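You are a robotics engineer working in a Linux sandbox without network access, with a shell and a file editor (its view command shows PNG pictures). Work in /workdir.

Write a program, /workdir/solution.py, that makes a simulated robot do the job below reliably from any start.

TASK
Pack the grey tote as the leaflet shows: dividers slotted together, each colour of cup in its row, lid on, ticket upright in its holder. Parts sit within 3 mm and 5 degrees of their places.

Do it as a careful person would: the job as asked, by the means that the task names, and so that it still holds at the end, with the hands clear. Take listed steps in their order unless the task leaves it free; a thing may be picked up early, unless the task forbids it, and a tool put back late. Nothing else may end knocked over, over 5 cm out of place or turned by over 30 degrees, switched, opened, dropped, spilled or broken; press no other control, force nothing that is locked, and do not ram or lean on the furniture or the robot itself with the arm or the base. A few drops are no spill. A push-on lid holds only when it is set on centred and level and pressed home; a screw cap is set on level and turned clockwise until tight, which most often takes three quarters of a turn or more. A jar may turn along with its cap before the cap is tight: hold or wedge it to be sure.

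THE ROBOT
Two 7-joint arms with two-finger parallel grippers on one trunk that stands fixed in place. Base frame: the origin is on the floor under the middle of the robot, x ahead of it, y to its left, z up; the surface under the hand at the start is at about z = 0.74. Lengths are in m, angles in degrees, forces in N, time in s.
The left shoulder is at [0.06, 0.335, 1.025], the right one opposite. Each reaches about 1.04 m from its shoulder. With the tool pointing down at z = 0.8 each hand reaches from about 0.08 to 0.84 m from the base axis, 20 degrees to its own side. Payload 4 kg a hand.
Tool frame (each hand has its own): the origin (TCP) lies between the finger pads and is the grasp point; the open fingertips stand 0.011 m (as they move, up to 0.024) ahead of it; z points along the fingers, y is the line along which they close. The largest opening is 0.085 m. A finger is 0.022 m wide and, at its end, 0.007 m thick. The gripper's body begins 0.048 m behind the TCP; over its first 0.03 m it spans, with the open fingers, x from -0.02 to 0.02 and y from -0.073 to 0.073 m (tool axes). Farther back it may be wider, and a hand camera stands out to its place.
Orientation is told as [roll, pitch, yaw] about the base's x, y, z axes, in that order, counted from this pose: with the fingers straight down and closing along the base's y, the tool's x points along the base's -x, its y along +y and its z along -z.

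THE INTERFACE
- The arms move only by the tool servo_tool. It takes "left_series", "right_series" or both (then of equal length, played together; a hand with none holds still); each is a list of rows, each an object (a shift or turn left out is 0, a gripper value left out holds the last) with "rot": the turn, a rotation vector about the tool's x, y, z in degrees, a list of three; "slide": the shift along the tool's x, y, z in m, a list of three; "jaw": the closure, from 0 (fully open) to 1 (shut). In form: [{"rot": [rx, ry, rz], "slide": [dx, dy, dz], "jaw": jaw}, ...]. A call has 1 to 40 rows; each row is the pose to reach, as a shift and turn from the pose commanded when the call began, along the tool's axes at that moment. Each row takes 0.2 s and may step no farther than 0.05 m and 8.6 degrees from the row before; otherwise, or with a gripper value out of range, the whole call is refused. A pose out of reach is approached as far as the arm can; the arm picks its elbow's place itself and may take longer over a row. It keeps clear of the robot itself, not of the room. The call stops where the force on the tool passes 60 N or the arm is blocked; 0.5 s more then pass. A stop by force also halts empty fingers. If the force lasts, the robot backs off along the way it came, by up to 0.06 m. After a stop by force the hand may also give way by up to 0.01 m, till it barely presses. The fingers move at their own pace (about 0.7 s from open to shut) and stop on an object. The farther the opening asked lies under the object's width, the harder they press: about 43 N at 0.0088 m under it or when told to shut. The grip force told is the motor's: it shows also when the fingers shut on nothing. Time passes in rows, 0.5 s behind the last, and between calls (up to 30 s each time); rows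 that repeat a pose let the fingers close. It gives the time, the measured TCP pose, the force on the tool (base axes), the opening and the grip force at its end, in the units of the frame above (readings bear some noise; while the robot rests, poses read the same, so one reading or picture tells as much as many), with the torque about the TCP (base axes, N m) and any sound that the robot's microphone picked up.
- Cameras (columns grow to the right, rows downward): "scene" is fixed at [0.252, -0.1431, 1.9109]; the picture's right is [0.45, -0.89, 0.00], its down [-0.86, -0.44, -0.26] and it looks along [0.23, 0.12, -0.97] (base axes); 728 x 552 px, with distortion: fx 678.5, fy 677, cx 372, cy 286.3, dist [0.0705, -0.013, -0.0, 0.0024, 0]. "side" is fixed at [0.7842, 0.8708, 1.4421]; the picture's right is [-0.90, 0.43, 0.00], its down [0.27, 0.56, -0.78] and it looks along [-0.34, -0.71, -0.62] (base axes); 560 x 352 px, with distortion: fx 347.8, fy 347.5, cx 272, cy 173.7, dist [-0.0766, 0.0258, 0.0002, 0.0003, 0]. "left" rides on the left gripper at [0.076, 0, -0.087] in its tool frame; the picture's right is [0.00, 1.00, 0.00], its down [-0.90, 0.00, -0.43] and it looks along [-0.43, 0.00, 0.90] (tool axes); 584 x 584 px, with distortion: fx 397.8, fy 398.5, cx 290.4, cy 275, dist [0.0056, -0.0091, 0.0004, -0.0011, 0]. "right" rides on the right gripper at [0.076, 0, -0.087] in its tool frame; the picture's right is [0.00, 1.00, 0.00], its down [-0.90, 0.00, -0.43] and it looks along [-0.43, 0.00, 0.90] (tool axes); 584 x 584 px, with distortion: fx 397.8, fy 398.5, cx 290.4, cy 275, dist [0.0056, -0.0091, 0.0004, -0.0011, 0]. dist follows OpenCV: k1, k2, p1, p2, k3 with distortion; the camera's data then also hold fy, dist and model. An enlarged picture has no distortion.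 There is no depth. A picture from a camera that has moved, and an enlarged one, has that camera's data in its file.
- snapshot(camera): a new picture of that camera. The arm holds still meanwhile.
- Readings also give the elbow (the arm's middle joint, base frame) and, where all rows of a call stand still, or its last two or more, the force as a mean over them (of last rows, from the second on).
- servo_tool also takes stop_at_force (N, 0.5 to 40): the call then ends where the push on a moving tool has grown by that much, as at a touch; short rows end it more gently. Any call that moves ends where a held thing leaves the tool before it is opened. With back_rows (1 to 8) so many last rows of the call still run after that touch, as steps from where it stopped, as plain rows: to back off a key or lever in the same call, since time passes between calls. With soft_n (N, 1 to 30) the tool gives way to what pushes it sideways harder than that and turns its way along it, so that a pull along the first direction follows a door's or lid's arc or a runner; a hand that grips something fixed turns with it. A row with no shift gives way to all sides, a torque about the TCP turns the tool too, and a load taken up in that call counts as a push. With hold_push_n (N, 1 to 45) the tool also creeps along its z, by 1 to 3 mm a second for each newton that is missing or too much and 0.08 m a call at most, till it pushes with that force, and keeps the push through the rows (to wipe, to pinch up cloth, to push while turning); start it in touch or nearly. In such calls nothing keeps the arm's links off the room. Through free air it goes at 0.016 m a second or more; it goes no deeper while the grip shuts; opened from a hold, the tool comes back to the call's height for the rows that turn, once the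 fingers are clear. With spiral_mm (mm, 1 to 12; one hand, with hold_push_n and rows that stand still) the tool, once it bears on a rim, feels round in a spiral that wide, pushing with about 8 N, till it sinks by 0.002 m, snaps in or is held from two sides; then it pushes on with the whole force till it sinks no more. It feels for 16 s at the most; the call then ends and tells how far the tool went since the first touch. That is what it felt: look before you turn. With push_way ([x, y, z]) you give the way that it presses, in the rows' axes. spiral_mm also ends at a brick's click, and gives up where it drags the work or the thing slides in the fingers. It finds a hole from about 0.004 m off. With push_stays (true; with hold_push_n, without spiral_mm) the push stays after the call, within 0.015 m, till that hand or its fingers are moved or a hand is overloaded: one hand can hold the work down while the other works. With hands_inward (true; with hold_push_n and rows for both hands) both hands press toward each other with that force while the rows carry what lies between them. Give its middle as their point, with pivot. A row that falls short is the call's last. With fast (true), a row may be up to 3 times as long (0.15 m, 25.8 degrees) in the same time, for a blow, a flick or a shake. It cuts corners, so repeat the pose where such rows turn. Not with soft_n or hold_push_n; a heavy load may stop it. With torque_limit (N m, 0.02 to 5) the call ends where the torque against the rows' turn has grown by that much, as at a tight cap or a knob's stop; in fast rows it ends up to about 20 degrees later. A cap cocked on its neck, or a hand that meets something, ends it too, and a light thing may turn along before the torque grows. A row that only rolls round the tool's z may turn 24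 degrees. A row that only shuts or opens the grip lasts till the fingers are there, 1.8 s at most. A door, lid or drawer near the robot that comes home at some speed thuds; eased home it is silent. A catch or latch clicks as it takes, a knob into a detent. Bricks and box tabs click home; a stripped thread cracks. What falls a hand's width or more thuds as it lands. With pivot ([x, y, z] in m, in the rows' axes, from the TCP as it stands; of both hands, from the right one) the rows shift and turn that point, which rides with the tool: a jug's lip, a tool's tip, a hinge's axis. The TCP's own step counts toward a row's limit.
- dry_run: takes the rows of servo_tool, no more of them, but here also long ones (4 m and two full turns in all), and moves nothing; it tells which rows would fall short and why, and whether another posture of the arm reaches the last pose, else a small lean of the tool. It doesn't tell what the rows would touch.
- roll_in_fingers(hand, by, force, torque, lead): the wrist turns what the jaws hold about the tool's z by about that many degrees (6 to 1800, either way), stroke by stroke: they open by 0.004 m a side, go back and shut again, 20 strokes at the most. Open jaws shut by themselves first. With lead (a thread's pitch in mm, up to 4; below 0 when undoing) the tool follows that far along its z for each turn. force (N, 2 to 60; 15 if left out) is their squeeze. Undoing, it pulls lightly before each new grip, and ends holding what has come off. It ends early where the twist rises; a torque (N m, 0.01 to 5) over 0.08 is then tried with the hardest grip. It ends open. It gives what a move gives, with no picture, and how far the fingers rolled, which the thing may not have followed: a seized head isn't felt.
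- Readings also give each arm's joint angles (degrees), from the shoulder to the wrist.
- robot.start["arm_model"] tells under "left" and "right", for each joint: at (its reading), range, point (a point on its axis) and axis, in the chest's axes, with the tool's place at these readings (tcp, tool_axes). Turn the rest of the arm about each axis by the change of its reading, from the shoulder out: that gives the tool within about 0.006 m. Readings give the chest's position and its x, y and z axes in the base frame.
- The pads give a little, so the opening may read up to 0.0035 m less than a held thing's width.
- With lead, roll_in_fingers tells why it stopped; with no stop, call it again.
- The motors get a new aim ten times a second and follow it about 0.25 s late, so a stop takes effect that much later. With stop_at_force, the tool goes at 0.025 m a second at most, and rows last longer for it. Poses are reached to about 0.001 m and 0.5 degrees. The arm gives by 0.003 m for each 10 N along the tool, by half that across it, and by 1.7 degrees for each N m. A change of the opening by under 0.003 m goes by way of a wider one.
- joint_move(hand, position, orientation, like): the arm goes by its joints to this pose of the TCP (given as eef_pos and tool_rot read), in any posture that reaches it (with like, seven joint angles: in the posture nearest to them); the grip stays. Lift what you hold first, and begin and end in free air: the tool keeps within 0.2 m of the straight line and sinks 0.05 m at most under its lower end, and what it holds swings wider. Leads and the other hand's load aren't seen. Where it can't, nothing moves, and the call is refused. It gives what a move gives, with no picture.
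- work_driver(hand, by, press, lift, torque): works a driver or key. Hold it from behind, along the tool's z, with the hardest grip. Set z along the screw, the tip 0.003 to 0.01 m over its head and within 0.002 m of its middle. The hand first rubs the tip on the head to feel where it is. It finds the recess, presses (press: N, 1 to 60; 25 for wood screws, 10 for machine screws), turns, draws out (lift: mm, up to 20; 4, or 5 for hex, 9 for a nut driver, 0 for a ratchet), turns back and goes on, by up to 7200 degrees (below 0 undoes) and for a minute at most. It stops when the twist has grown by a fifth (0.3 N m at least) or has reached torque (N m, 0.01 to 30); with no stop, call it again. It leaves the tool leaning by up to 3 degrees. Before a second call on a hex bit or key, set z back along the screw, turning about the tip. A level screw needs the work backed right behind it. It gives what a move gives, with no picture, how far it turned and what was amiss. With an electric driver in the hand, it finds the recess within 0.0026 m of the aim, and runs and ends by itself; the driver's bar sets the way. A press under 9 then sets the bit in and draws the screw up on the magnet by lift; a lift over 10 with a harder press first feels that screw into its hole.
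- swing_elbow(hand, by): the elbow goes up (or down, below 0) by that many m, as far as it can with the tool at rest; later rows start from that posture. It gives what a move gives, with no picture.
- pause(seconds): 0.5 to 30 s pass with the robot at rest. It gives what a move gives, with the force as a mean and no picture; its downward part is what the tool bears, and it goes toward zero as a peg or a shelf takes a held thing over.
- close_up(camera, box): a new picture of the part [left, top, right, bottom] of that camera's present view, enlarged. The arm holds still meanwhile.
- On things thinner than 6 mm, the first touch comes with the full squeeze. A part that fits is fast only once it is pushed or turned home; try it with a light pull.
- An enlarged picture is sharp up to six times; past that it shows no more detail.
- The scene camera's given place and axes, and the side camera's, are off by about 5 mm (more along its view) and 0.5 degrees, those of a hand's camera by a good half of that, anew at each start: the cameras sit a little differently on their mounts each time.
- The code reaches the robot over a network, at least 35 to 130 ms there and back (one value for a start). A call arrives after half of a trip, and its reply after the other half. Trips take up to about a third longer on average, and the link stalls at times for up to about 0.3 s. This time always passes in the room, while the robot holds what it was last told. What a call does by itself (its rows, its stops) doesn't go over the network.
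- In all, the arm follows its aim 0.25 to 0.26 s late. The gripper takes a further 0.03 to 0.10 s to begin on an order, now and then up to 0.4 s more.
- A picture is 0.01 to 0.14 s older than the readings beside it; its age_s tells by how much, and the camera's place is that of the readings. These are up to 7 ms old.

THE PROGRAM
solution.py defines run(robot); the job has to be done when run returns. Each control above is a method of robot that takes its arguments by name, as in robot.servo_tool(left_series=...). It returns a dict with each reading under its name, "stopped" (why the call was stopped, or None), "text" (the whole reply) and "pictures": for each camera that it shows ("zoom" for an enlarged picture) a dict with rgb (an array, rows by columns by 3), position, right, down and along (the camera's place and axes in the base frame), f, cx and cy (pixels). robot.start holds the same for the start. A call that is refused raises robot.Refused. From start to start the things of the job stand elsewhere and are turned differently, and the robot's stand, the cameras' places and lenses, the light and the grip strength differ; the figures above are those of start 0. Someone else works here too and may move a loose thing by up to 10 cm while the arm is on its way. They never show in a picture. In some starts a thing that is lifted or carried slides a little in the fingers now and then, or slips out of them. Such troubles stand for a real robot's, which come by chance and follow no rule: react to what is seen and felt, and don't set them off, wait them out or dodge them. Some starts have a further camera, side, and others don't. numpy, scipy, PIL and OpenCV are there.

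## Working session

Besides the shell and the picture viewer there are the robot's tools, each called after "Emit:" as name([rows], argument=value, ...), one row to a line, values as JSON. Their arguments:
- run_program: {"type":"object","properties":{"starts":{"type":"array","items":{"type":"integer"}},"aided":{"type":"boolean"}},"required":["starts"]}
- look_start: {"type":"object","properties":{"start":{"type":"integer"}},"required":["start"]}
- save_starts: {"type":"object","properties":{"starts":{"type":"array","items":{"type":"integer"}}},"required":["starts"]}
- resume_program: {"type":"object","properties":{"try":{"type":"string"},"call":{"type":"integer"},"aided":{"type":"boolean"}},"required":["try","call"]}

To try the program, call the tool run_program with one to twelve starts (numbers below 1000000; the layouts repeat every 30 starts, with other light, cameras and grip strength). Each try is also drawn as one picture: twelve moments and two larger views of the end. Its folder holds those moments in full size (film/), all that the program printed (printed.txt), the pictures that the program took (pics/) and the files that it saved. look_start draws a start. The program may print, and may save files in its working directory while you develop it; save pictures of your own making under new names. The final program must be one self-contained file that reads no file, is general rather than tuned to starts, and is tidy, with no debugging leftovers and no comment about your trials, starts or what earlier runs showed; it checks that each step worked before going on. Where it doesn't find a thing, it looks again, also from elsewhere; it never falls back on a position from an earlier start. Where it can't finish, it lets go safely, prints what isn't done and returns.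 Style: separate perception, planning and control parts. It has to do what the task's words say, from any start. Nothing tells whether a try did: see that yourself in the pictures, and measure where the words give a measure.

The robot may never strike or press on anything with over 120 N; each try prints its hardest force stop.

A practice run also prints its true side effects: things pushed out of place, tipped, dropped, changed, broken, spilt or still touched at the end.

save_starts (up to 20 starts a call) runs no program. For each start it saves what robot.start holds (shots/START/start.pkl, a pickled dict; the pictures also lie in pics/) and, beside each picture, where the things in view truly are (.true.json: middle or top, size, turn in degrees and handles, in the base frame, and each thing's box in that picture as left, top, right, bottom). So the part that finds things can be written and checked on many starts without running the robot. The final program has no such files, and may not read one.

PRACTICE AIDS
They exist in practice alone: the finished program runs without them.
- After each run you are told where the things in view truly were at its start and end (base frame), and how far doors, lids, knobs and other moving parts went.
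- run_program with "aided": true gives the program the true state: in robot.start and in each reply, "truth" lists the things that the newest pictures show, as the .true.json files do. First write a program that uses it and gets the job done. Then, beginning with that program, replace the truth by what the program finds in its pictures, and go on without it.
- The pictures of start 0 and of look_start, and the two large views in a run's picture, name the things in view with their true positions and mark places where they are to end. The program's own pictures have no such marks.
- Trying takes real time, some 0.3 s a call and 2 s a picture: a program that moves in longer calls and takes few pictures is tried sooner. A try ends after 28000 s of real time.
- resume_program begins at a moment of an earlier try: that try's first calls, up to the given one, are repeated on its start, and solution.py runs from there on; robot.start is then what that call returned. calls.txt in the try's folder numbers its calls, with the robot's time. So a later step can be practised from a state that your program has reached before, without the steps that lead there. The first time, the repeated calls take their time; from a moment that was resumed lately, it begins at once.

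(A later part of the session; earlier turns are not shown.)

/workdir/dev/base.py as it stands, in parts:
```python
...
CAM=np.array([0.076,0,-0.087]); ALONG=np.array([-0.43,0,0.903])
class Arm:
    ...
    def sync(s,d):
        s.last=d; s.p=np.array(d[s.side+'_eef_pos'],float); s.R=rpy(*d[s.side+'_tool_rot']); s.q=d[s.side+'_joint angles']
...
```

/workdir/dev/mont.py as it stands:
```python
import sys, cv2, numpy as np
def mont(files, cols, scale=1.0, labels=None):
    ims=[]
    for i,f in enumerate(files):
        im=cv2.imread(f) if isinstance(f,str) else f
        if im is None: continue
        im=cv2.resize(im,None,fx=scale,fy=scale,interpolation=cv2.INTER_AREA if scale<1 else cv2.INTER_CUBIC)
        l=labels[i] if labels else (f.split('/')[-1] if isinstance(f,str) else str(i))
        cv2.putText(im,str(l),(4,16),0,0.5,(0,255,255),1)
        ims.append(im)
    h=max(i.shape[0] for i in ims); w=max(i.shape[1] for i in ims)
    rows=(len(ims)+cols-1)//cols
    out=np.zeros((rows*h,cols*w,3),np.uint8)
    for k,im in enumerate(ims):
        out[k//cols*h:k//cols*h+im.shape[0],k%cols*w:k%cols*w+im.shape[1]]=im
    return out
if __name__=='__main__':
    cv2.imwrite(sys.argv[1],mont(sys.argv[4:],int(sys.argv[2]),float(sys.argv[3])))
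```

```bash
cd /workdir && ls -la . dev src runs | head -100 && cat src/a_head.py && cat dev/base.py
```

```text
.:
total 44
drwxr-xr-x  9 agent agent 4096 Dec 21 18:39 .
drwxr-xr-x 22 root  root  4096 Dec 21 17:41 ..
drwxr-xr-x  2 agent agent 4096 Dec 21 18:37 dev
drwxr-xr-x  2 agent agent 4096 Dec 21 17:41 pics
drwxr-xr-x 19 agent agent 4096 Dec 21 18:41 runs
drwxr-xr-x 32 agent agent 4096 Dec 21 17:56 shots
-rw-r--r--  1 agent agent 5177 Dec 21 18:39 solution.py
drwxr-xr-x  2 agent agent 4096 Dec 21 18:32 src
drwxr-xr-x  3 agent agent 4096 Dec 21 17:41 start0
drwxr-xr-x  2 agent agent 4096 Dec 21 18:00 v

dev:
total 48
drwxr-xr-x 2 agent agent 4096 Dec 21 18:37 .
drwxr-xr-x 9 agent agent 4096 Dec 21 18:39 ..
-rw-r--r-- 1 agent agent 2868 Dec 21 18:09 base.py
-rw-r--r-- 1 agent agent 2755 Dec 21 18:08 cal0.py
-rw-r--r-- 1 agent agent  224 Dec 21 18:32 cal0L.npy
-rw-r--r-- 1 agent agent  325 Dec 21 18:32 cal1.py
-rw-r--r-- 1 agent agent 1395 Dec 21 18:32 m1.py
-rw-r--r-- 1 agent agent 1278 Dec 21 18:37 m2.py
-rw-r--r-- 1 agent agent 1477 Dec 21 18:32 meas.py
-rw-r--r-- 1 agent agent  862 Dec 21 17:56 mont.py
-rw-r--r-- 1 agent agent 1271 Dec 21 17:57 util.py

runs:
total 76
drwxr-xr-x 19 agent agent 4096 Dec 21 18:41 .
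drwxr-xr-x  9 agent agent 4096 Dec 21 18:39 ..
drwxr-xr-x  4 agent agent 4096 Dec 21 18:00 003_start0
drwxr-xr-x  4 agent agent 4096 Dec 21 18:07 004_start0
drwxr-xr-x  4 agent agent 4096 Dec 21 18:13 005_start0
drwxr-xr-x  4 agent agent 4096 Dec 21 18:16 006_start0
drwxr-xr-x  4 agent agent 4096 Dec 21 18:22 007_start0
drwxr-xr-x  4 agent agent 4096 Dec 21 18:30 008_start0
drwxr-xr-x  4 agent agent 4096 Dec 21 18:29 008_start2
drwxr-xr-x  4 agent agent 4096 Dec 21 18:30 008_start5
drwxr-xr-x  4 agent agent 4096 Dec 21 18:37 009_start0
drwxr-xr-x  4 agent agent 4096 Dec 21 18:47 010_start1
drwxr-xr-x  4 agent agent 4096 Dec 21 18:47 010_start11
drwxr-xr-x  4 agent agent 4096 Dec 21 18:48 010_start13
drwxr-xr-x  4 agent agent 4096 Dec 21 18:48 010_start18
drwxr-xr-x  4 agent agent 4096 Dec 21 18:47 010_start2
drwxr-xr-x  4 agent agent 4096 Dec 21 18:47 010_start3
drwxr-xr-x  4 agent agent 4096 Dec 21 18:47 010_start5
drwxr-xr-x  4 agent agent 4096 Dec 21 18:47 010_start7

src:
total 12
drwxr-xr-x 2 agent agent 4096 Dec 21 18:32 .
drwxr-xr-x 9 agent agent 4096 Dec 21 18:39 ..
-rw-r--r-- 1 agent agent 2236 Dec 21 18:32 a_head.py
"""Packs the grey tote: dividers, cups by colour, lid and ticket.

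The file has four parts: perception (pictures to poses), planning (reach,
clearance, grips and viewpoints), control (the arms) and the job itself.
Lengths are in metres and angles in radians unless a name says otherwise.
"""
import itertools
from dataclasses import dataclass, field

import cv2
import numpy as np
from scipy.spatial.transform import Rotation

X, Y, Z = np.eye(3)
DEG = np.pi / 180

# ---------------------------------------------------------------- geometry


def unit(v):
    return v / np.linalg.norm(v, axis=-1, keepdims=True)


def turn(vector):
    """Rotation matrix of a rotation vector."""
    return cv2.Rodrigues(np.asarray(vector, float))[0]


def turn_vector(matrix):
    return Rotation.from_matrix(matrix).as_rotvec()


def wrap(angle, period=2 * np.pi):
    return (angle + period / 2) % period - period / 2


def heading(v):
    return np.arctan2(v[1], v[0])


def level(angle):
    """Level unit vector with this heading."""
    return np.array([np.cos(angle), np.sin(angle), 0.0])


class Pose:
    """A rigid transform: rotation R and position p."""

    def __init__(self, p=(0, 0, 0), R=None):
        self.p = np.array(p, float)
        self.R = np.eye(3) if R is None else np.array(R, float)

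    @staticmethod
    def flat(x, y, z, yaw=0.0):
        return Pose((x, y, z), turn(Z * yaw))

    def __matmul__(self, other):
        return Pose(self.p + self.R @ other.p, self.R @ other.R)

    def __call__(self, points):
        return np.asarray(points) @ self.R.T + self.p

    def local(self, points):
        return (np.asarray(points) - self.p) @ self.R

    def inverse(self):
        return Pose(-self.R.T @ self.p, self.R.T)

    def shifted(self, by):
        return Pose(self.p + by, self.R)

    def stepped(self, step):
        """This pose after a small shift and turn, both in base axes."""
        return Pose(self.p + step[:3], turn(step[3:]) @ self.R)

    @property
    def yaw(self):
        return heading(self.R[:, 0])

    @property
    def tilt(self):
        return np.arccos(np.clip(self.R[2, 2], -1, 1))


def box_corners(low, high):
    return np.array(list(itertools.product(*zip(low, high))), float)
import numpy as np, cv2, pickle, json, time
from scipy.spatial.transform import Rotation as Rot
R0=np.diag([-1.,1,-1]); UP=np.array([0,0,1.])
def rpy(r=0,p=0,y=0): return Rot.from_euler('xyz',[r,p,y],degrees=True).as_matrix()@R0
def rotv(v): return Rot.from_rotvec(v).as_matrix()
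def swing_twist(R):
    z=-R[:,2]; ax=np.cross(UP,z); s=np.linalg.norm(ax)
    sw=ax/s*np.arctan2(s,z[2]) if s>1e-9 else np.zeros(3)
    M=rotv(-sw)@R@R0
    return sw,np.arctan2(M[1,0],M[0,0])
CAM=np.array([0.076,0,-0.087]); ALONG=np.array([-0.43,0,0.903])
class Arm:
    def __init__(s,robot,side):
        s.r=robot; s.side=side; s.sg=1 if side=='left' else -1; s.sh=np.array([0.06,0.335*s.sg,1.025]); s.sync(robot.start)
    def sync(s,d):
        s.last=d; s.p=np.array(d[s.side+'_eef_pos'],float); s.R=rpy(*d[s.side+'_tool_rot']); s.q=d[s.side+'_joint angles']
    def az(s,p,R):
        w=p-0.31*R[:,2]-s.sh; return np.arctan2(w[1],w[0])
    def path(s,p,R,step,ang):
        s0,t0=swing_twist(s.R); s1,t1=swing_twist(R)
        want=s.az(s.p,s.R)+np.radians(180-s.sg*s.q[6]); t0+=2*np.pi*np.round((want-t0)/2/np.pi)
        a=s.az(p,R); t1=a+(t1-a)%(2*np.pi)
        if np.linalg.norm(Rot.from_matrix(s.R.T@R).as_rotvec())<.3: t1+=2*np.pi*np.round((t0-t1)/2/np.pi)
        n=max(1,int(np.ceil(max(np.linalg.norm(p-s.p)/step,np.degrees(np.hypot(np.linalg.norm(s1-s0),t1-t0))/ang))))
        return [(s.p+(p-s.p)*k/n,rotv(s0+(s1-s0)*k/n)@rotv(UP*(t0+(t1-t0)*k/n))@R0) for k in range(1,n+1)]
    def go(s,p,R=None,jaw=None,step=0.04,ang=7.5,**kw):
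        R=s.R if R is None else R; p=np.array(p,float)
        P=s.path(p,R,step,ang)
        while P:
            part,P=P[:22],P[22:]
            rows=[{'slide':(s.R.T@(a-s.p)).tolist(),'rot':Rot.from_matrix(s.R.T@b).as_rotvec(degrees=True).tolist()} for a,b in part]
            if jaw is not None:
                for o in rows:o['jaw']=jaw
            d=s.r.servo_tool(**{s.side+'_series':rows},**kw); s.sync(d)
            if d['stopped']: break
        e=s.p-p; er=Rot.from_matrix(s.R@R.T).as_rotvec(degrees=True)
        print(s.side[0],np.round(p,4),'err',np.round(e*1000,1),np.round(er,1),'F',d[s.side+'_wrist_force'],'w',d[s.side+'_width'],np.round(s.q).astype(int),d['stopped'] or '')
        if np.linalg.norm(e)>.02 and not kw: raise RuntimeError(d['text'])
        return d
    def jaw(s,j):
        d=s.r.servo_tool(**{s.side+'_series':[{'jaw':j}]}); s.sync(d)
        print(s.side[0],'jaw',j,d[s.side+'_width'],d[s.side+'_grasp_force'],d[s.side+'_wrist_force'],d[s.side+'_moment'],d.get('sound',''))
        return d
    def snap(s,box=None):
        return s.r.close_up(camera=s.side,box=box) if box else s.r.snapshot(camera=s.side)
def look(A,target,dist,pitch,yaw,roll=0,up=0.0):
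    R=rpy(roll,pitch,yaw); al=ALONG+up*np.array([-0.903,0,-0.43]); al/=np.linalg.norm(al)
    A.go(np.array(target)-R@(CAM+dist*al),R)
```

```bash
cd /workdir && cat solution.py | tail -120; cat dev/util.py; cat dev/cal0.py
```

```text
import numpy as np, cv2, pickle, json, time
from scipy.spatial.transform import Rotation as Rot
R0=np.diag([-1.,1,-1]); UP=np.array([0,0,1.])
def rpy(r=0,p=0,y=0): return Rot.from_euler('xyz',[r,p,y],degrees=True).as_matrix()@R0
def rotv(v): return Rot.from_rotvec(v).as_matrix()
def swing_twist(R):
    z=-R[:,2]; ax=np.cross(UP,z); s=np.linalg.norm(ax)
    sw=ax/s*np.arctan2(s,z[2]) if s>1e-9 else np.zeros(3)
    M=rotv(-sw)@R@R0
    return sw,np.arctan2(M[1,0],M[0,0])
CAM=np.array([0.076,0,-0.087]); ALONG=np.array([-0.43,0,0.903])
class Arm:
    def __init__(s,robot,side):
        s.r=robot; s.side=side; s.sg=1 if side=='left' else -1; s.sh=np.array([0.06,0.335*s.sg,1.025]); s.sync(robot.start)
    def sync(s,d):
        s.last=d; s.p=np.array(d[s.side+'_eef_pos'],float); s.R=rpy(*d[s.side+'_tool_rot']); s.q=d[s.side+'_joint angles']
    def az(s,p,R):
        w=p-0.31*R[:,2]-s.sh; return np.arctan2(w[1],w[0])
    def path(s,p,R,step,ang):
        s0,t0=swing_twist(s.R); s1,t1=swing_twist(R)
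        want=s.az(s.p,s.R)+np.radians(180-s.sg*s.q[6]); t0+=2*np.pi*np.round((want-t0)/2/np.pi)
        a=s.az(p,R); t1=a+(t1-a)%(2*np.pi)
        if np.linalg.norm(Rot.from_matrix(s.R.T@R).as_rotvec())<.3: t1+=2*np.pi*np.round((t0-t1)/2/np.pi)
        n=max(1,int(np.ceil(max(np.linalg.norm(p-s.p)/step,np.degrees(np.hypot(np.linalg.norm(s1-s0),t1-t0))/ang))))
        return [(s.p+(p-s.p)*k/n,rotv(s0+(s1-s0)*k/n)@rotv(UP*(t0+(t1-t0)*k/n))@R0) for k in range(1,n+1)]
    def go(s,p,R=None,jaw=None,step=0.04,ang=7.5,**kw):
        R=s.R if R is None else R; p=np.array(p,float)
        P=s.path(p,R,step,ang)
        while P:
            part,P=P[:22],P[22:]
            rows=[{'slide':(s.R.T@(a-s.p)).tolist(),'rot':Rot.from_matrix(s.R.T@b).as_rotvec(degrees=True).tolist()} for a,b in part]
            if jaw is not None:
                for o in rows:o['jaw']=jaw
            d=s.r.servo_tool(**{s.side+'_series':rows},**kw); s.sync(d)
            if d['stopped']: break
        e=s.p-p; er=Rot.from_matrix(s.R@R.T).as_rotvec(degrees=True)
        if np.linalg.norm(e)>.004 and not d["stopped"] and "stop_at_force" not in kw: print(s.side[0],np.round(p,4),'err',np.round(e*1000,1),np.round(er,1),'F',d[s.side+'_wrist_force'],'w',d[s.side+'_width'],np.round(s.q).astype(int),d['stopped'] or '')
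        if np.linalg.norm(e)>.3 and not kw: raise RuntimeError(d['text'])
        return d
    def jaw(s,j):
        d=s.r.servo_tool(**{s.side+'_series':[{'jaw':j}]}); s.sync(d)
        if 0: print(s.side[0],"jaw",j,d[s.side+'_width'],d[s.side+'_grasp_force'],d[s.side+'_wrist_force'],d[s.side+'_moment'],d.get('sound',''))
        return d
    def snap(s,box=None):
        return s.r.close_up(camera=s.side,box=box) if box else s.r.snapshot(camera=s.side)
def look(A,target,dist,pitch,yaw,roll=0,up=0.0):
    R=rpy(roll,pitch,yaw); al=ALONG+up*np.array([-0.903,0,-0.43]); al/=np.linalg.norm(al)
    A.go(np.array(target)-R@(CAM+dist*al),R)
def run(robot):
    L=Arm(robot,'left'); R=Arm(robot,'right')
    log=open('log.txt','w')
    def view(A,cam,tw,roll):
        M=rpy(0,14,tw); M=rotv(np.array([0,-1.,0])*np.radians(roll))@M
        A.go(np.array(cam)-M@CAM,M,torque_limit=5); return A.snap()
    R.go([0.35,-0.45,1.05],rpy(0,0,-90),torque_limit=5)
    view(L,[0.55,0.36,1.25],90,5); view(L,[0.55,0.02,1.25],90,8)
    L.go([0.3,0.5,1.05],rpy(0,0,120),torque_limit=5)
    view(R,[0.47,-0.10,1.22],-90,0); view(R,[0.47,-0.38,1.22],-90,0); view(R,[0.65,-0.38,1.2],-90,15); view(R,[0.62,-0.10,1.2],-90,15)
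    R.go([0.3,-0.5,1.05],rpy(0,0,-120),torque_limit=5)
    T=robot.snapshot(camera='scene')['truth']
    print(robot.dry_run(right_series=[{'slide':[0.3,0,0.1],'rot':[0,0,40]},{'slide':[0.9,0,0.1]}]),file=log)
    cs=[t for t in T if 'cup' in t['name'] and t['tilt']<5]
    cs.sort(key=lambda t:np.linalg.norm(np.array(t['centre'])[:2]-[0.55,-0.3]))
    out=[]; k=0
    for n in range(16):
        if k>=5: break
        t=cs[k]; depth=(0.012,0.026)[n%2]
        M=rpy(0,0,-180); p=np.array(t['centre'])+UP*(0.023-depth+0.021)
        R.go(p+UP*0.06,M,jaw=0.3); R.go(p,M,step=0.02,stop_at_force=8); R.jaw(0.56); t0=R.last['time_s']
        if not 0.043<R.last['right_width']<0.048: out.append('miss'); k+=1; R.jaw(0.3); R.go(R.p+UP*0.1); continue
        lost=None
        for i,q in enumerate(([0,0,.08],[0,.15,.08],[0,-0.0,.08])):
            d=R.go(p+q,M,torque_limit=5)
            if d['stopped'] or d['right_width']<0.042: lost=i; break
        if lost is not None:
            out.append(f"LOST d{depth*1000:.0f} leg{lost} at {np.round((R.p-p)*1000)} t{d['time_s']-t0:.1f}"); k+=1; R.go(p+UP*0.15); R.snap(); continue
        Ts=[u for u in R.snap()['truth'] if t['name']==u['name']]
        u=min(Ts,key=lambda u:np.linalg.norm(np.array(u['centre'])-R.p)); e=np.array(u['centre'])-R.p-(np.array(t['centre'])-p)
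        out.append(f"{-e[2]*1000:.0f}"+(f"/t{u['tilt']}" if u['tilt']>1 else '')+(f"/xy{np.round(e[:2]*1000)}" if abs(e[:2]).max()>.003 else ''))
        R.go(p+UP*0.02); R.go(p-UP*0.002,M,step=0.005,stop_at_force=4); R.jaw(0.3); R.go(R.p+UP*0.06)
        t['centre']=[u['centre'][0],u['centre'][1],t['centre'][2]]
    print(' '.join(out))
import pickle, json, cv2, numpy as np, glob, sys
sys.path.insert(0,'/workdir/dev')
from mont import mont
def load(i): return pickle.load(open(f'/workdir/shots/{i}/start.pkl','rb'))
def truth(i):
    out={}
    for f in glob.glob(f'/workdir/shots/{i}/pics/*.true.json'):
        for t in json.load(open(f))['things']:
            out[(t['name'],tuple(t.get('centre',t.get('top',[]))))]=t
    return list(out.values())
def loadpic(png):
    d=json.load(open(png[:-4]+'.json'))
    d={k:(np.array(v) if isinstance(v,list) else v) for k,v in d.items()}
    d['rgb']=cv2.imread(png)[:,:,::-1].copy()
    return d
def proj(p,X):
    X=np.asarray(X,float)-p['position']
    z=X@p['along']; x=X@p['right']/z; y=X@p['down']/z
    k=p.get('dist')
    if k is not None:
        r2=x*x+y*y; s=1+k[0]*r2+k[1]*r2*r2+k[4]*r2**3
        x,y=x*s+2*k[2]*x*y+k[3]*(r2+2*x*x), y*s+k[2]*(r2+2*y*y)+2*k[3]*x*y
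    return np.stack([p['f']*x+p['cx'],p.get('fy',p['f'])*y+p['cy']],-1)
def top(p,z=0.76,x0=0.2,x1=1.05,y0=-0.7,y1=0.65,res=0.002):
    xs=np.arange(x1,x0,-res); ys=np.arange(y1,y0,-res)
    X,Y=np.meshgrid(xs,ys,indexing='ij')
    uv=proj(p,np.stack([X,Y,np.full_like(X,z)],-1)).astype(np.float32)
    return cv2.remap(p['rgb'],uv[...,0],uv[...,1],cv2.INTER_CUBIC)[:,:,::-1].copy()
from util import *
from scipy.spatial.transform import Rotation as Rot
from scipy.optimize import least_squares
from scipy.ndimage import map_coordinates, gaussian_filter
def corr(p,c):
    q=dict(p); M=np.stack([p['right'],p['down'],p['along']],1)
    u,_,vt=np.linalg.svd(M); M=u@vt
    q['position']=p['position']+M@c[:3]; M=M@Rot.from_rotvec(c[3:6]).as_matrix()
    q['right'],q['down'],q['along']=M.T
    return q
def rim(x):
    cx,cy,z,yaw,a,b=x
    P=[];T=[]
    for s in(1,-1):
        for t in np.linspace(-.94,.94,40): P.append([t*a,s*b,0]);T.append([0,s,0])
        for t in np.linspace(-.92,.92,30): P.append([s*a,t*b,0]);T.append([s,0,0])
    R=Rot.from_euler('z',yaw).as_matrix()
    return np.array(P)@R.T+[cx,cy,z],np.array(T)@R.T
def fit(pics):
    x=np.array([.485,.059,.7975,np.radians(96),.1175,.0885,0,0,0,0,0,0])
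    G=[gaussian_filter(p['rgb'].astype(float)@[.5,0,.5],0.7) for p in pics]
    for rng in (12,6,3,2,2):
        obs=[]
        P,N=rim(x[:6])
        for p,g in zip(pics,G):
            q=corr(p,x[6:]); uv=proj(q,P); T=np.cross(N,[0,0,1]); t=proj(q,P+T*1e-3)-uv; t/=np.linalg.norm(t,axis=1)[:,None]
            n=np.stack([-t[:,1],t[:,0]],1); n*=np.sign(((proj(q,P+N*1e-3)-uv)*n).sum(1))[:,None]
            s=np.arange(-rng,rng+.01,.25); S=uv[:,None]+n[:,None]*s[None,:,None]
            v=map_coordinates(g,[S[...,1],S[...,0]],order=3,mode='nearest'); d=-np.gradient(v,axis=1)*4
            k=d[:,1:-1].argmax(1)+1; i=np.arange(len(k)); a,b,c=d[i,k-1],d[i,k],d[i,k+1]
            off=s[k]+.25*np.clip(.5*(a-c)/(a-2*b+c-1e-9),-1,1)
            ok=(b>6)&(uv>5).all(1)&(uv<578).all(1)&(((q['position']-P)*N).sum(1)<0)&~((uv[:,1]>330)&(abs(uv[:,0]-290)>115))&(uv[:,1]<520)
            obs.append((ok,(uv+n*off[:,None])[ok],n[ok]))
        def res(x,split=False):
            P,_=rim(x[:6]); r=[((proj(corr(p,x[6:]),P[ok])-m)*n).sum(1) for p,(ok,m,n) in zip(pics,obs)]
            return r if split else np.concatenate(r)
        r=least_squares(res,x,loss='cauchy',f_scale=max(.2,rng/10),x_scale=1e-3); x=r.x
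    print('tote',np.round(x[:3]*1000,2),np.degrees(x[3]),x[4:6]*2000,'cam',np.round(x[6:9]*1000,2),np.round(np.degrees(x[9:]),3))
    print([(len(a),round(float(np.median(abs(a))),2)) for a in res(x,True)])
    J=r.jac; print('sd',np.round(np.sqrt(np.diag(np.linalg.inv(J.T@J)))*.2*1000,2))
    return x
if __name__=='__main__':
    ids=['003','006','008','010','013','015','017','020']
    pics=[loadpic(f'/workdir/runs/004_start0/pics/{i}_left.png') for i in ids]
    x=fit(pics); np.save('/workdir/dev/cal0L.npy',x)
    fit([pics[i] for i in (0,4,7)]);fit([pics[i] for i in (2,3,6)]); fit([pics[i] for i in (0,2,4,6)])
    cv2.imwrite('/workdir/v/a.png',mont([p['rgb'][:,:,::-1].copy() for p in pics],4,.6))
```

```bash
cd /workdir && head -c 3000 runs/010_start1/printed.txt; echo ------; cat runs/010_start1/log.txt | head -c 3000; echo -----; head -30 runs/010_start1/calls.txt | cut -c1-250; ls runs/010_start1
```

```text
l [0.559  0.4127 1.1476] err [ 1.7 -3.1  3. ] [-0.2  0.1  0. ] F [-0.3, -1.0, -0.4] w 0.0851 [ -7  27  21  55 -25 101 113] 
l [0.5643 0.0727 1.1482] err [-3.7  4.2 -6.7] [0.1 0.1 0.2] F [-0.5, -0.4, -0.3] w 0.0851 [ 30  25  17  59 -19  85  75] 
l [0.3  0.5  1.05] err [ 6.4 -1.2  3.9] [ 0.1 -0.3 -0.3] F [-0.4, -1.0, -0.7] w 0.0851 [  3  -2  37 107   1  75  94] 
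r [ 0.47   -0.1527  1.1172] err [ 1.4  3.2 -4.6] [-0.5  0.5  0.1] F [0.3, 0.7, -0.3] w 0.085 [-25  28 -67  76  15  84  52] 
r [ 0.6766 -0.4327  1.1007] err [ 0.9  0.1 -4.9] [-0.3  0.3 -0.1] F [-0.1, 0.3, -0.3] w 0.085 [-38  48 -63  46  30  88  87] 
r [ 0.3  -0.5   1.05] err [ 3.2  2.8 -1.5] [ 0.2 -0.2  0.5] F [0.5, -0.4, 1.1] w 0.085 [-113    3  -79  106    3   74   93] 
r [ 0.556 -0.356  0.863] err [ 0.  -3.7  2.1] [-0.1  0.  -0.2] F [0.6, 0.6, -0.1] w 0.0592 [-14  37 -16  91  13  54  -7] 
r [ 0.556 -0.206  0.883] err [-4.2 -1.8  0.7] [ 0.2 -0.3  0.2] F [-0.1, -0.5, 0.1] w 0.0441 [  3  37 -17  88  12  57 -23] 
r [ 0.5587 -0.3557  0.8628] err [ 1.  -1.9  3.9] [ 0.  -0.1 -0. ] F [-0.6, 0.1, -1.4] w 0.0599 [-14  38 -17  90  12  54  -7] 
r [ 0.557 -0.357  0.883] err [ 4.3  2.2 -0.3] [ 0.2  0.1 -0. ] F [0.4, 0.3, 0.4] w 0.0442 [-14  37 -18  88  12  57  -7] 
r [ 0.56  -0.355  0.869] err [-0.9 -4.3  0.5] [ 0.  0. -0.] F [0.1, 0.2, -1.0] w 0.0436 [-13  37 -16  90  12  54  -6] 
r [ 0.56  -0.355  0.809] err [1.8 1.1 3.6] [-0.2 -0.  -0. ] F [0.6, 0.9, -0.1] w 0.0436 [-12  42 -14  93  13  46  -8] 
r [ 0.56  -0.354  0.869] err [-3.5 -1.2 -2.8] [0.  0.  0.1] F [0.2, 0.2, 0.1] w 0.0438 [-13  37 -16  91  12  54  -6] 
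r [ 0.554 -0.354  0.883] err [-0.2 -4.7 -0.4] [ 0.  -0.2 -0. ] F [0.0, -0.6, -0.5] w 0.044 [-12  35 -14  90  10  55  -5] 
r [ 0.554 -0.204  0.883] err [-1.6  4.4 -2.4] [-0.1 -0.1 -0.1] F [0.1, 0.9, -0.4] w 0.044 [  6  37 -15  87  11  57 -24] 
r [ 0.5505 -0.3553  0.8489] err [ 1.7 -2.7  3.1] [-0.1 -0.  -0. ] F [-0.1, -0.2, -0.3] w 0.0596 [-11  38 -13  93  10  51  -5] 
r [ 0.557 -0.358  0.883] err [ 2.  -1.6 -4.2] [-0.1 -0.2  0.2] F [0.2, -0.2, -0.8] w 0.0441 [-11  36 -12  90   9  55  -4] 
r [ 0.557 -0.208  0.883] err [-4.2  1.1  4.4] [0.1 0.1 0.2] F [-0.7, 0.1, -0.7] w 0.0441 [  5  36 -14  87  10  58 -22] 
r [ 0.554 -0.357  0.883] err [-2.  -5.6 -2.7] [ 0.1 -0.1  0.2] F [0.2, 0.0, 0.3] w 0.044 [-12  35 -12  91   8  55  -3] 
r [ 0.554 -0.357  0.823] err [-0.9  3.8 -0.9] [-0.1 -0.1 -0. ] F [0.3, 0.3, 0.1] w 0.044 [ -9  40 -10  94   9  46  -5] 
r [ 0.5512 -0.3635  0.917 ] err [-1.6 -1.8 -5. ] [-0.   0.3 -0.1] F [1.5, 0.0, -1.0] w 0.0596 [-11  32 -11  89   7  60  -1] 
r [ 0.568 -0.091  0.869] err [ 4.1 -3.3 -2.3] [-0.2 -0.1 -0.4] F [0.4, -0.8, -0.4] w 0.0439 [ 20  44  -8  76   7  61 -30] 
-1 -4/xy[ 3. -1.] -2 0/xy[-4.  0.] -2 -2 -1 1 3 1/xy[ 5. -1.] 2 -1/xy[-4.  0.] -1/xy[-4. -1.] miss 1/xy[-4. -0.] -0
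------
{'stopped': None, 'text': 'right hand would fall short: row 2 (row 2: joint 4 at its end (1 is at the shoulder); short by 0.242 m and 16.0 degrees; no clear posture reaches the last pose from here)', 'right hand would fall short': 'row 2 (row 2: joint 4 at its end (1 is at the shoulder); short by 0.242 m and 16.0 degrees; no clear posture reaches the last pose from here)', 'truth': [{'name': 'grey tote', 'centre': [0.587, -0.019, 0.769], 'size': [0.235, 0.184, 0.058], 'yaw': 25.0, 'tilt': 0, 'foot_top_z': [0.74, 0.798]}, {'name': 'long divider', 'centre': [0.523, 0.353, 0.766], 'size': [0.228, 0.003, 0.036], 'yaw': -89.0, 'tilt': 0, 'foot_top_z': [0.748, 0.784]}, {'name': 'long divider', 'centre': [0.549, 0.353, 0.766], 'size': [0.228, 0.003, 0.036], 'yaw': -89.0, 'tilt': 0, 'foot_top_z': [0.748, 0.784]}, {'name': 'short divider', 'centre': [0.443, 0.389, 0.766], 'size': [0.17, 0.003, 0.036], 'yaw': -89.0, 'tilt': 0, 'foot_top_z': [0.748, 0.784]}, {'name': 'short divider', 'centre': [0.469, 0.39, 0.766], 'size': [0.17, 0.003, 0.036], 'yaw': -89.0, 'tilt': 0, 'foot_top_z': [0.748, 0.784]}, {'name': 'short divider', 'centre': [0.496, 0.352, 0.766], 'size': [0.17, 0.003, 0.036], 'yaw': -89.0, 'tilt': 0, 'foot_top_z': [0.748, 0.784]}, {'name': 'white tasting cup', 'centre': [0.52, -0.528, 0.761], 'size': [0.046, 0.046, 0.046], 'yaw': 15.0, 'tilt': 86, 'foot_top_z': [0.731, 0.79]}, {'name': 'white tasting cup', 'centre': [0.443, -0.539, 0.763], 'size': [0.046, 0.046, 0.046], 'yaw': -74.0, 'tilt': 0, 'foot_top_z': [0.74, 0.786]}, {'name': 'white tasting cup', 'centre': [0.663, -0.24, 0.771], 'size': [0.046, 0.046, 0.046], 'yaw': -73.0, 'tilt': 0, 'foot_top_z': [0.748, 0.794]}, {'name': 'white tasting cup', 'centre': [0.727, -0.528, 0.761], 'size': [0.046, 0.046, 0.046],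 'yaw': 12.0, 'tilt': 86, 'foot_top_z': [0.727, 0.795]}, {'name': 'green tasting cup', 'centre': [0.572, -0.238, 0.771], 'size': [0.046, 0.046, 0.046], 'yaw': -16.0, 'tilt': 0, 'foot_top_z': [0.748, 0.794]}, {'name': 'green tasting cup', 'centre': [0.685, -0.416, 0.771], 'size': [0.046, 0.046, 0.046], 'yaw': -32.0, 'tilt': 0, 'foot_top_z': [0.748, 0.794]}, {'name': 'green tasting cup', 'centre': [0.641, -0.497, 0.763], 'size': [0.046, 0.046, 0.046], 'yaw': 144.0, 'tilt': 0, 'foot_top_z': [0.74, 0.786]}, {'name': 'green tasting cup', 'centre': [0.492, -0.176, 0.761], 'size': [0.046, 0.046, 0.046], 'yaw': 1.0, 'tilt': 86, 'foot_top_z': [0.727, 0.795]}, {'name': 'blue tasting cup', 'centre': [0.556, -0.356, 0.771], 'size': [0.046, 0.046, 0.046], 'yaw': -14.0, 'tilt': 0, 'foot_top_z': [0.748, 0.794]}, {'name': 'blue tasting cup', 'centre': [0.824, -0.336, 0.761], 'size': [0.046, 0.046, 0.046], 'yaw': 104.0, 'tilt': 86, 'foot_top_z': [0.731, 0.79]}], 'pictures': {}}
-----
1 3.2 s servo_tool
2 7.2 s servo_tool
3 7.2 s snapshot
4 10.4 s servo_tool
5 10.4 s snapshot
6 14.4 s servo_tool
7 16.8 s servo_tool
8 16.8 s snapshot
9 19.0 s servo_tool
10 19.1 s snapshot
11 21.0 s servo_tool
12 21.1 s snapshot
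13 23.2 s servo_tool
14 23.3 s snapshot
15 26.7 s servo_tool
16 26.7 s snapshot
17 26.8 s dry_run
18 29.6 s servo_tool
19 32.7 s servo_tool
20 34.3 s servo_tool
21 35.5 s servo_tool
22 37.1 s servo_tool
23 38.6 s servo_tool
24 38.6 s snapshot
25 39.6 s servo_tool
26 41.4 s servo_tool
27 42.4 s servo_tool
28 43.4 s servo_tool
29 44.1 s servo_tool
30 47.0 s servo_tool
calls.txt
film
film.png
log.txt
pics
printed.txt
solution.py
```

```bash
cd /workdir && cp dev/base.py solution.py && cat >> solution.py <<'EOF'
def run(robot):
    A=Arm(robot,'right')
    Cp=A.p.copy(); CR=A.R.copy()
    def rep(tag,d):
        A.sync(d); print(tag,np.round((A.p-Cp)*1000,1),np.round(Rot.from_matrix(A.R@CR.T).as_rotvec(degrees=True),2),end=' | ')
    def mv(dp,n,extra=0,**kw):
        nonlocal Cp
        rows=[{'slide':(CR.T@np.array(dp)*min(1,k/n)).tolist()} for k in range(1,n+1+extra)]
        d=robot.servo_tool(right_series=rows,**kw); Cp=Cp+dp; return d
    rep('long',mv([0.05,0,-0.12],4)); rep('pause',robot.pause(seconds=1)); rep('zero',mv([0,0,0],1)); print()
    rep('long+2',mv([0,0.1,0],3,2)); rep('zero',mv([0,0,0],1)); rep('zero',mv([0,0,0],3)); print()
    for k in range(3):
        for s in (0.0005,0.002,0.005): rep(f's{s}',mv([s,0,0],1))
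        print()
    for k in range(2):
        for s in (0.01,0.02,0.04): rep(f's{s}',mv([0,s*(-1)**k,0],1))
        print()
    for k in range(2):
        for s in (0.01,0.02,0.04): rep(f'slow{s}',mv([0,s*(-1)**k,0],8))
        print()
    for k in range(2):
        for s in (0.01,0.02,0.04): rep(f'f{s}',mv([0,0,s*(-1)**k],2,stop_at_force=10))
        print()
    for k in range(3): rep('jaw',robot.servo_tool(right_series=[{'jaw':0.3*k}]))
    print()
    pic=robot.snapshot(camera='right'); rep('snap',pic); print(np.round(pic['pictures']['right']['position']-(A.p+A.R@CAM),4))
EOF
```

```text
(no output)
```

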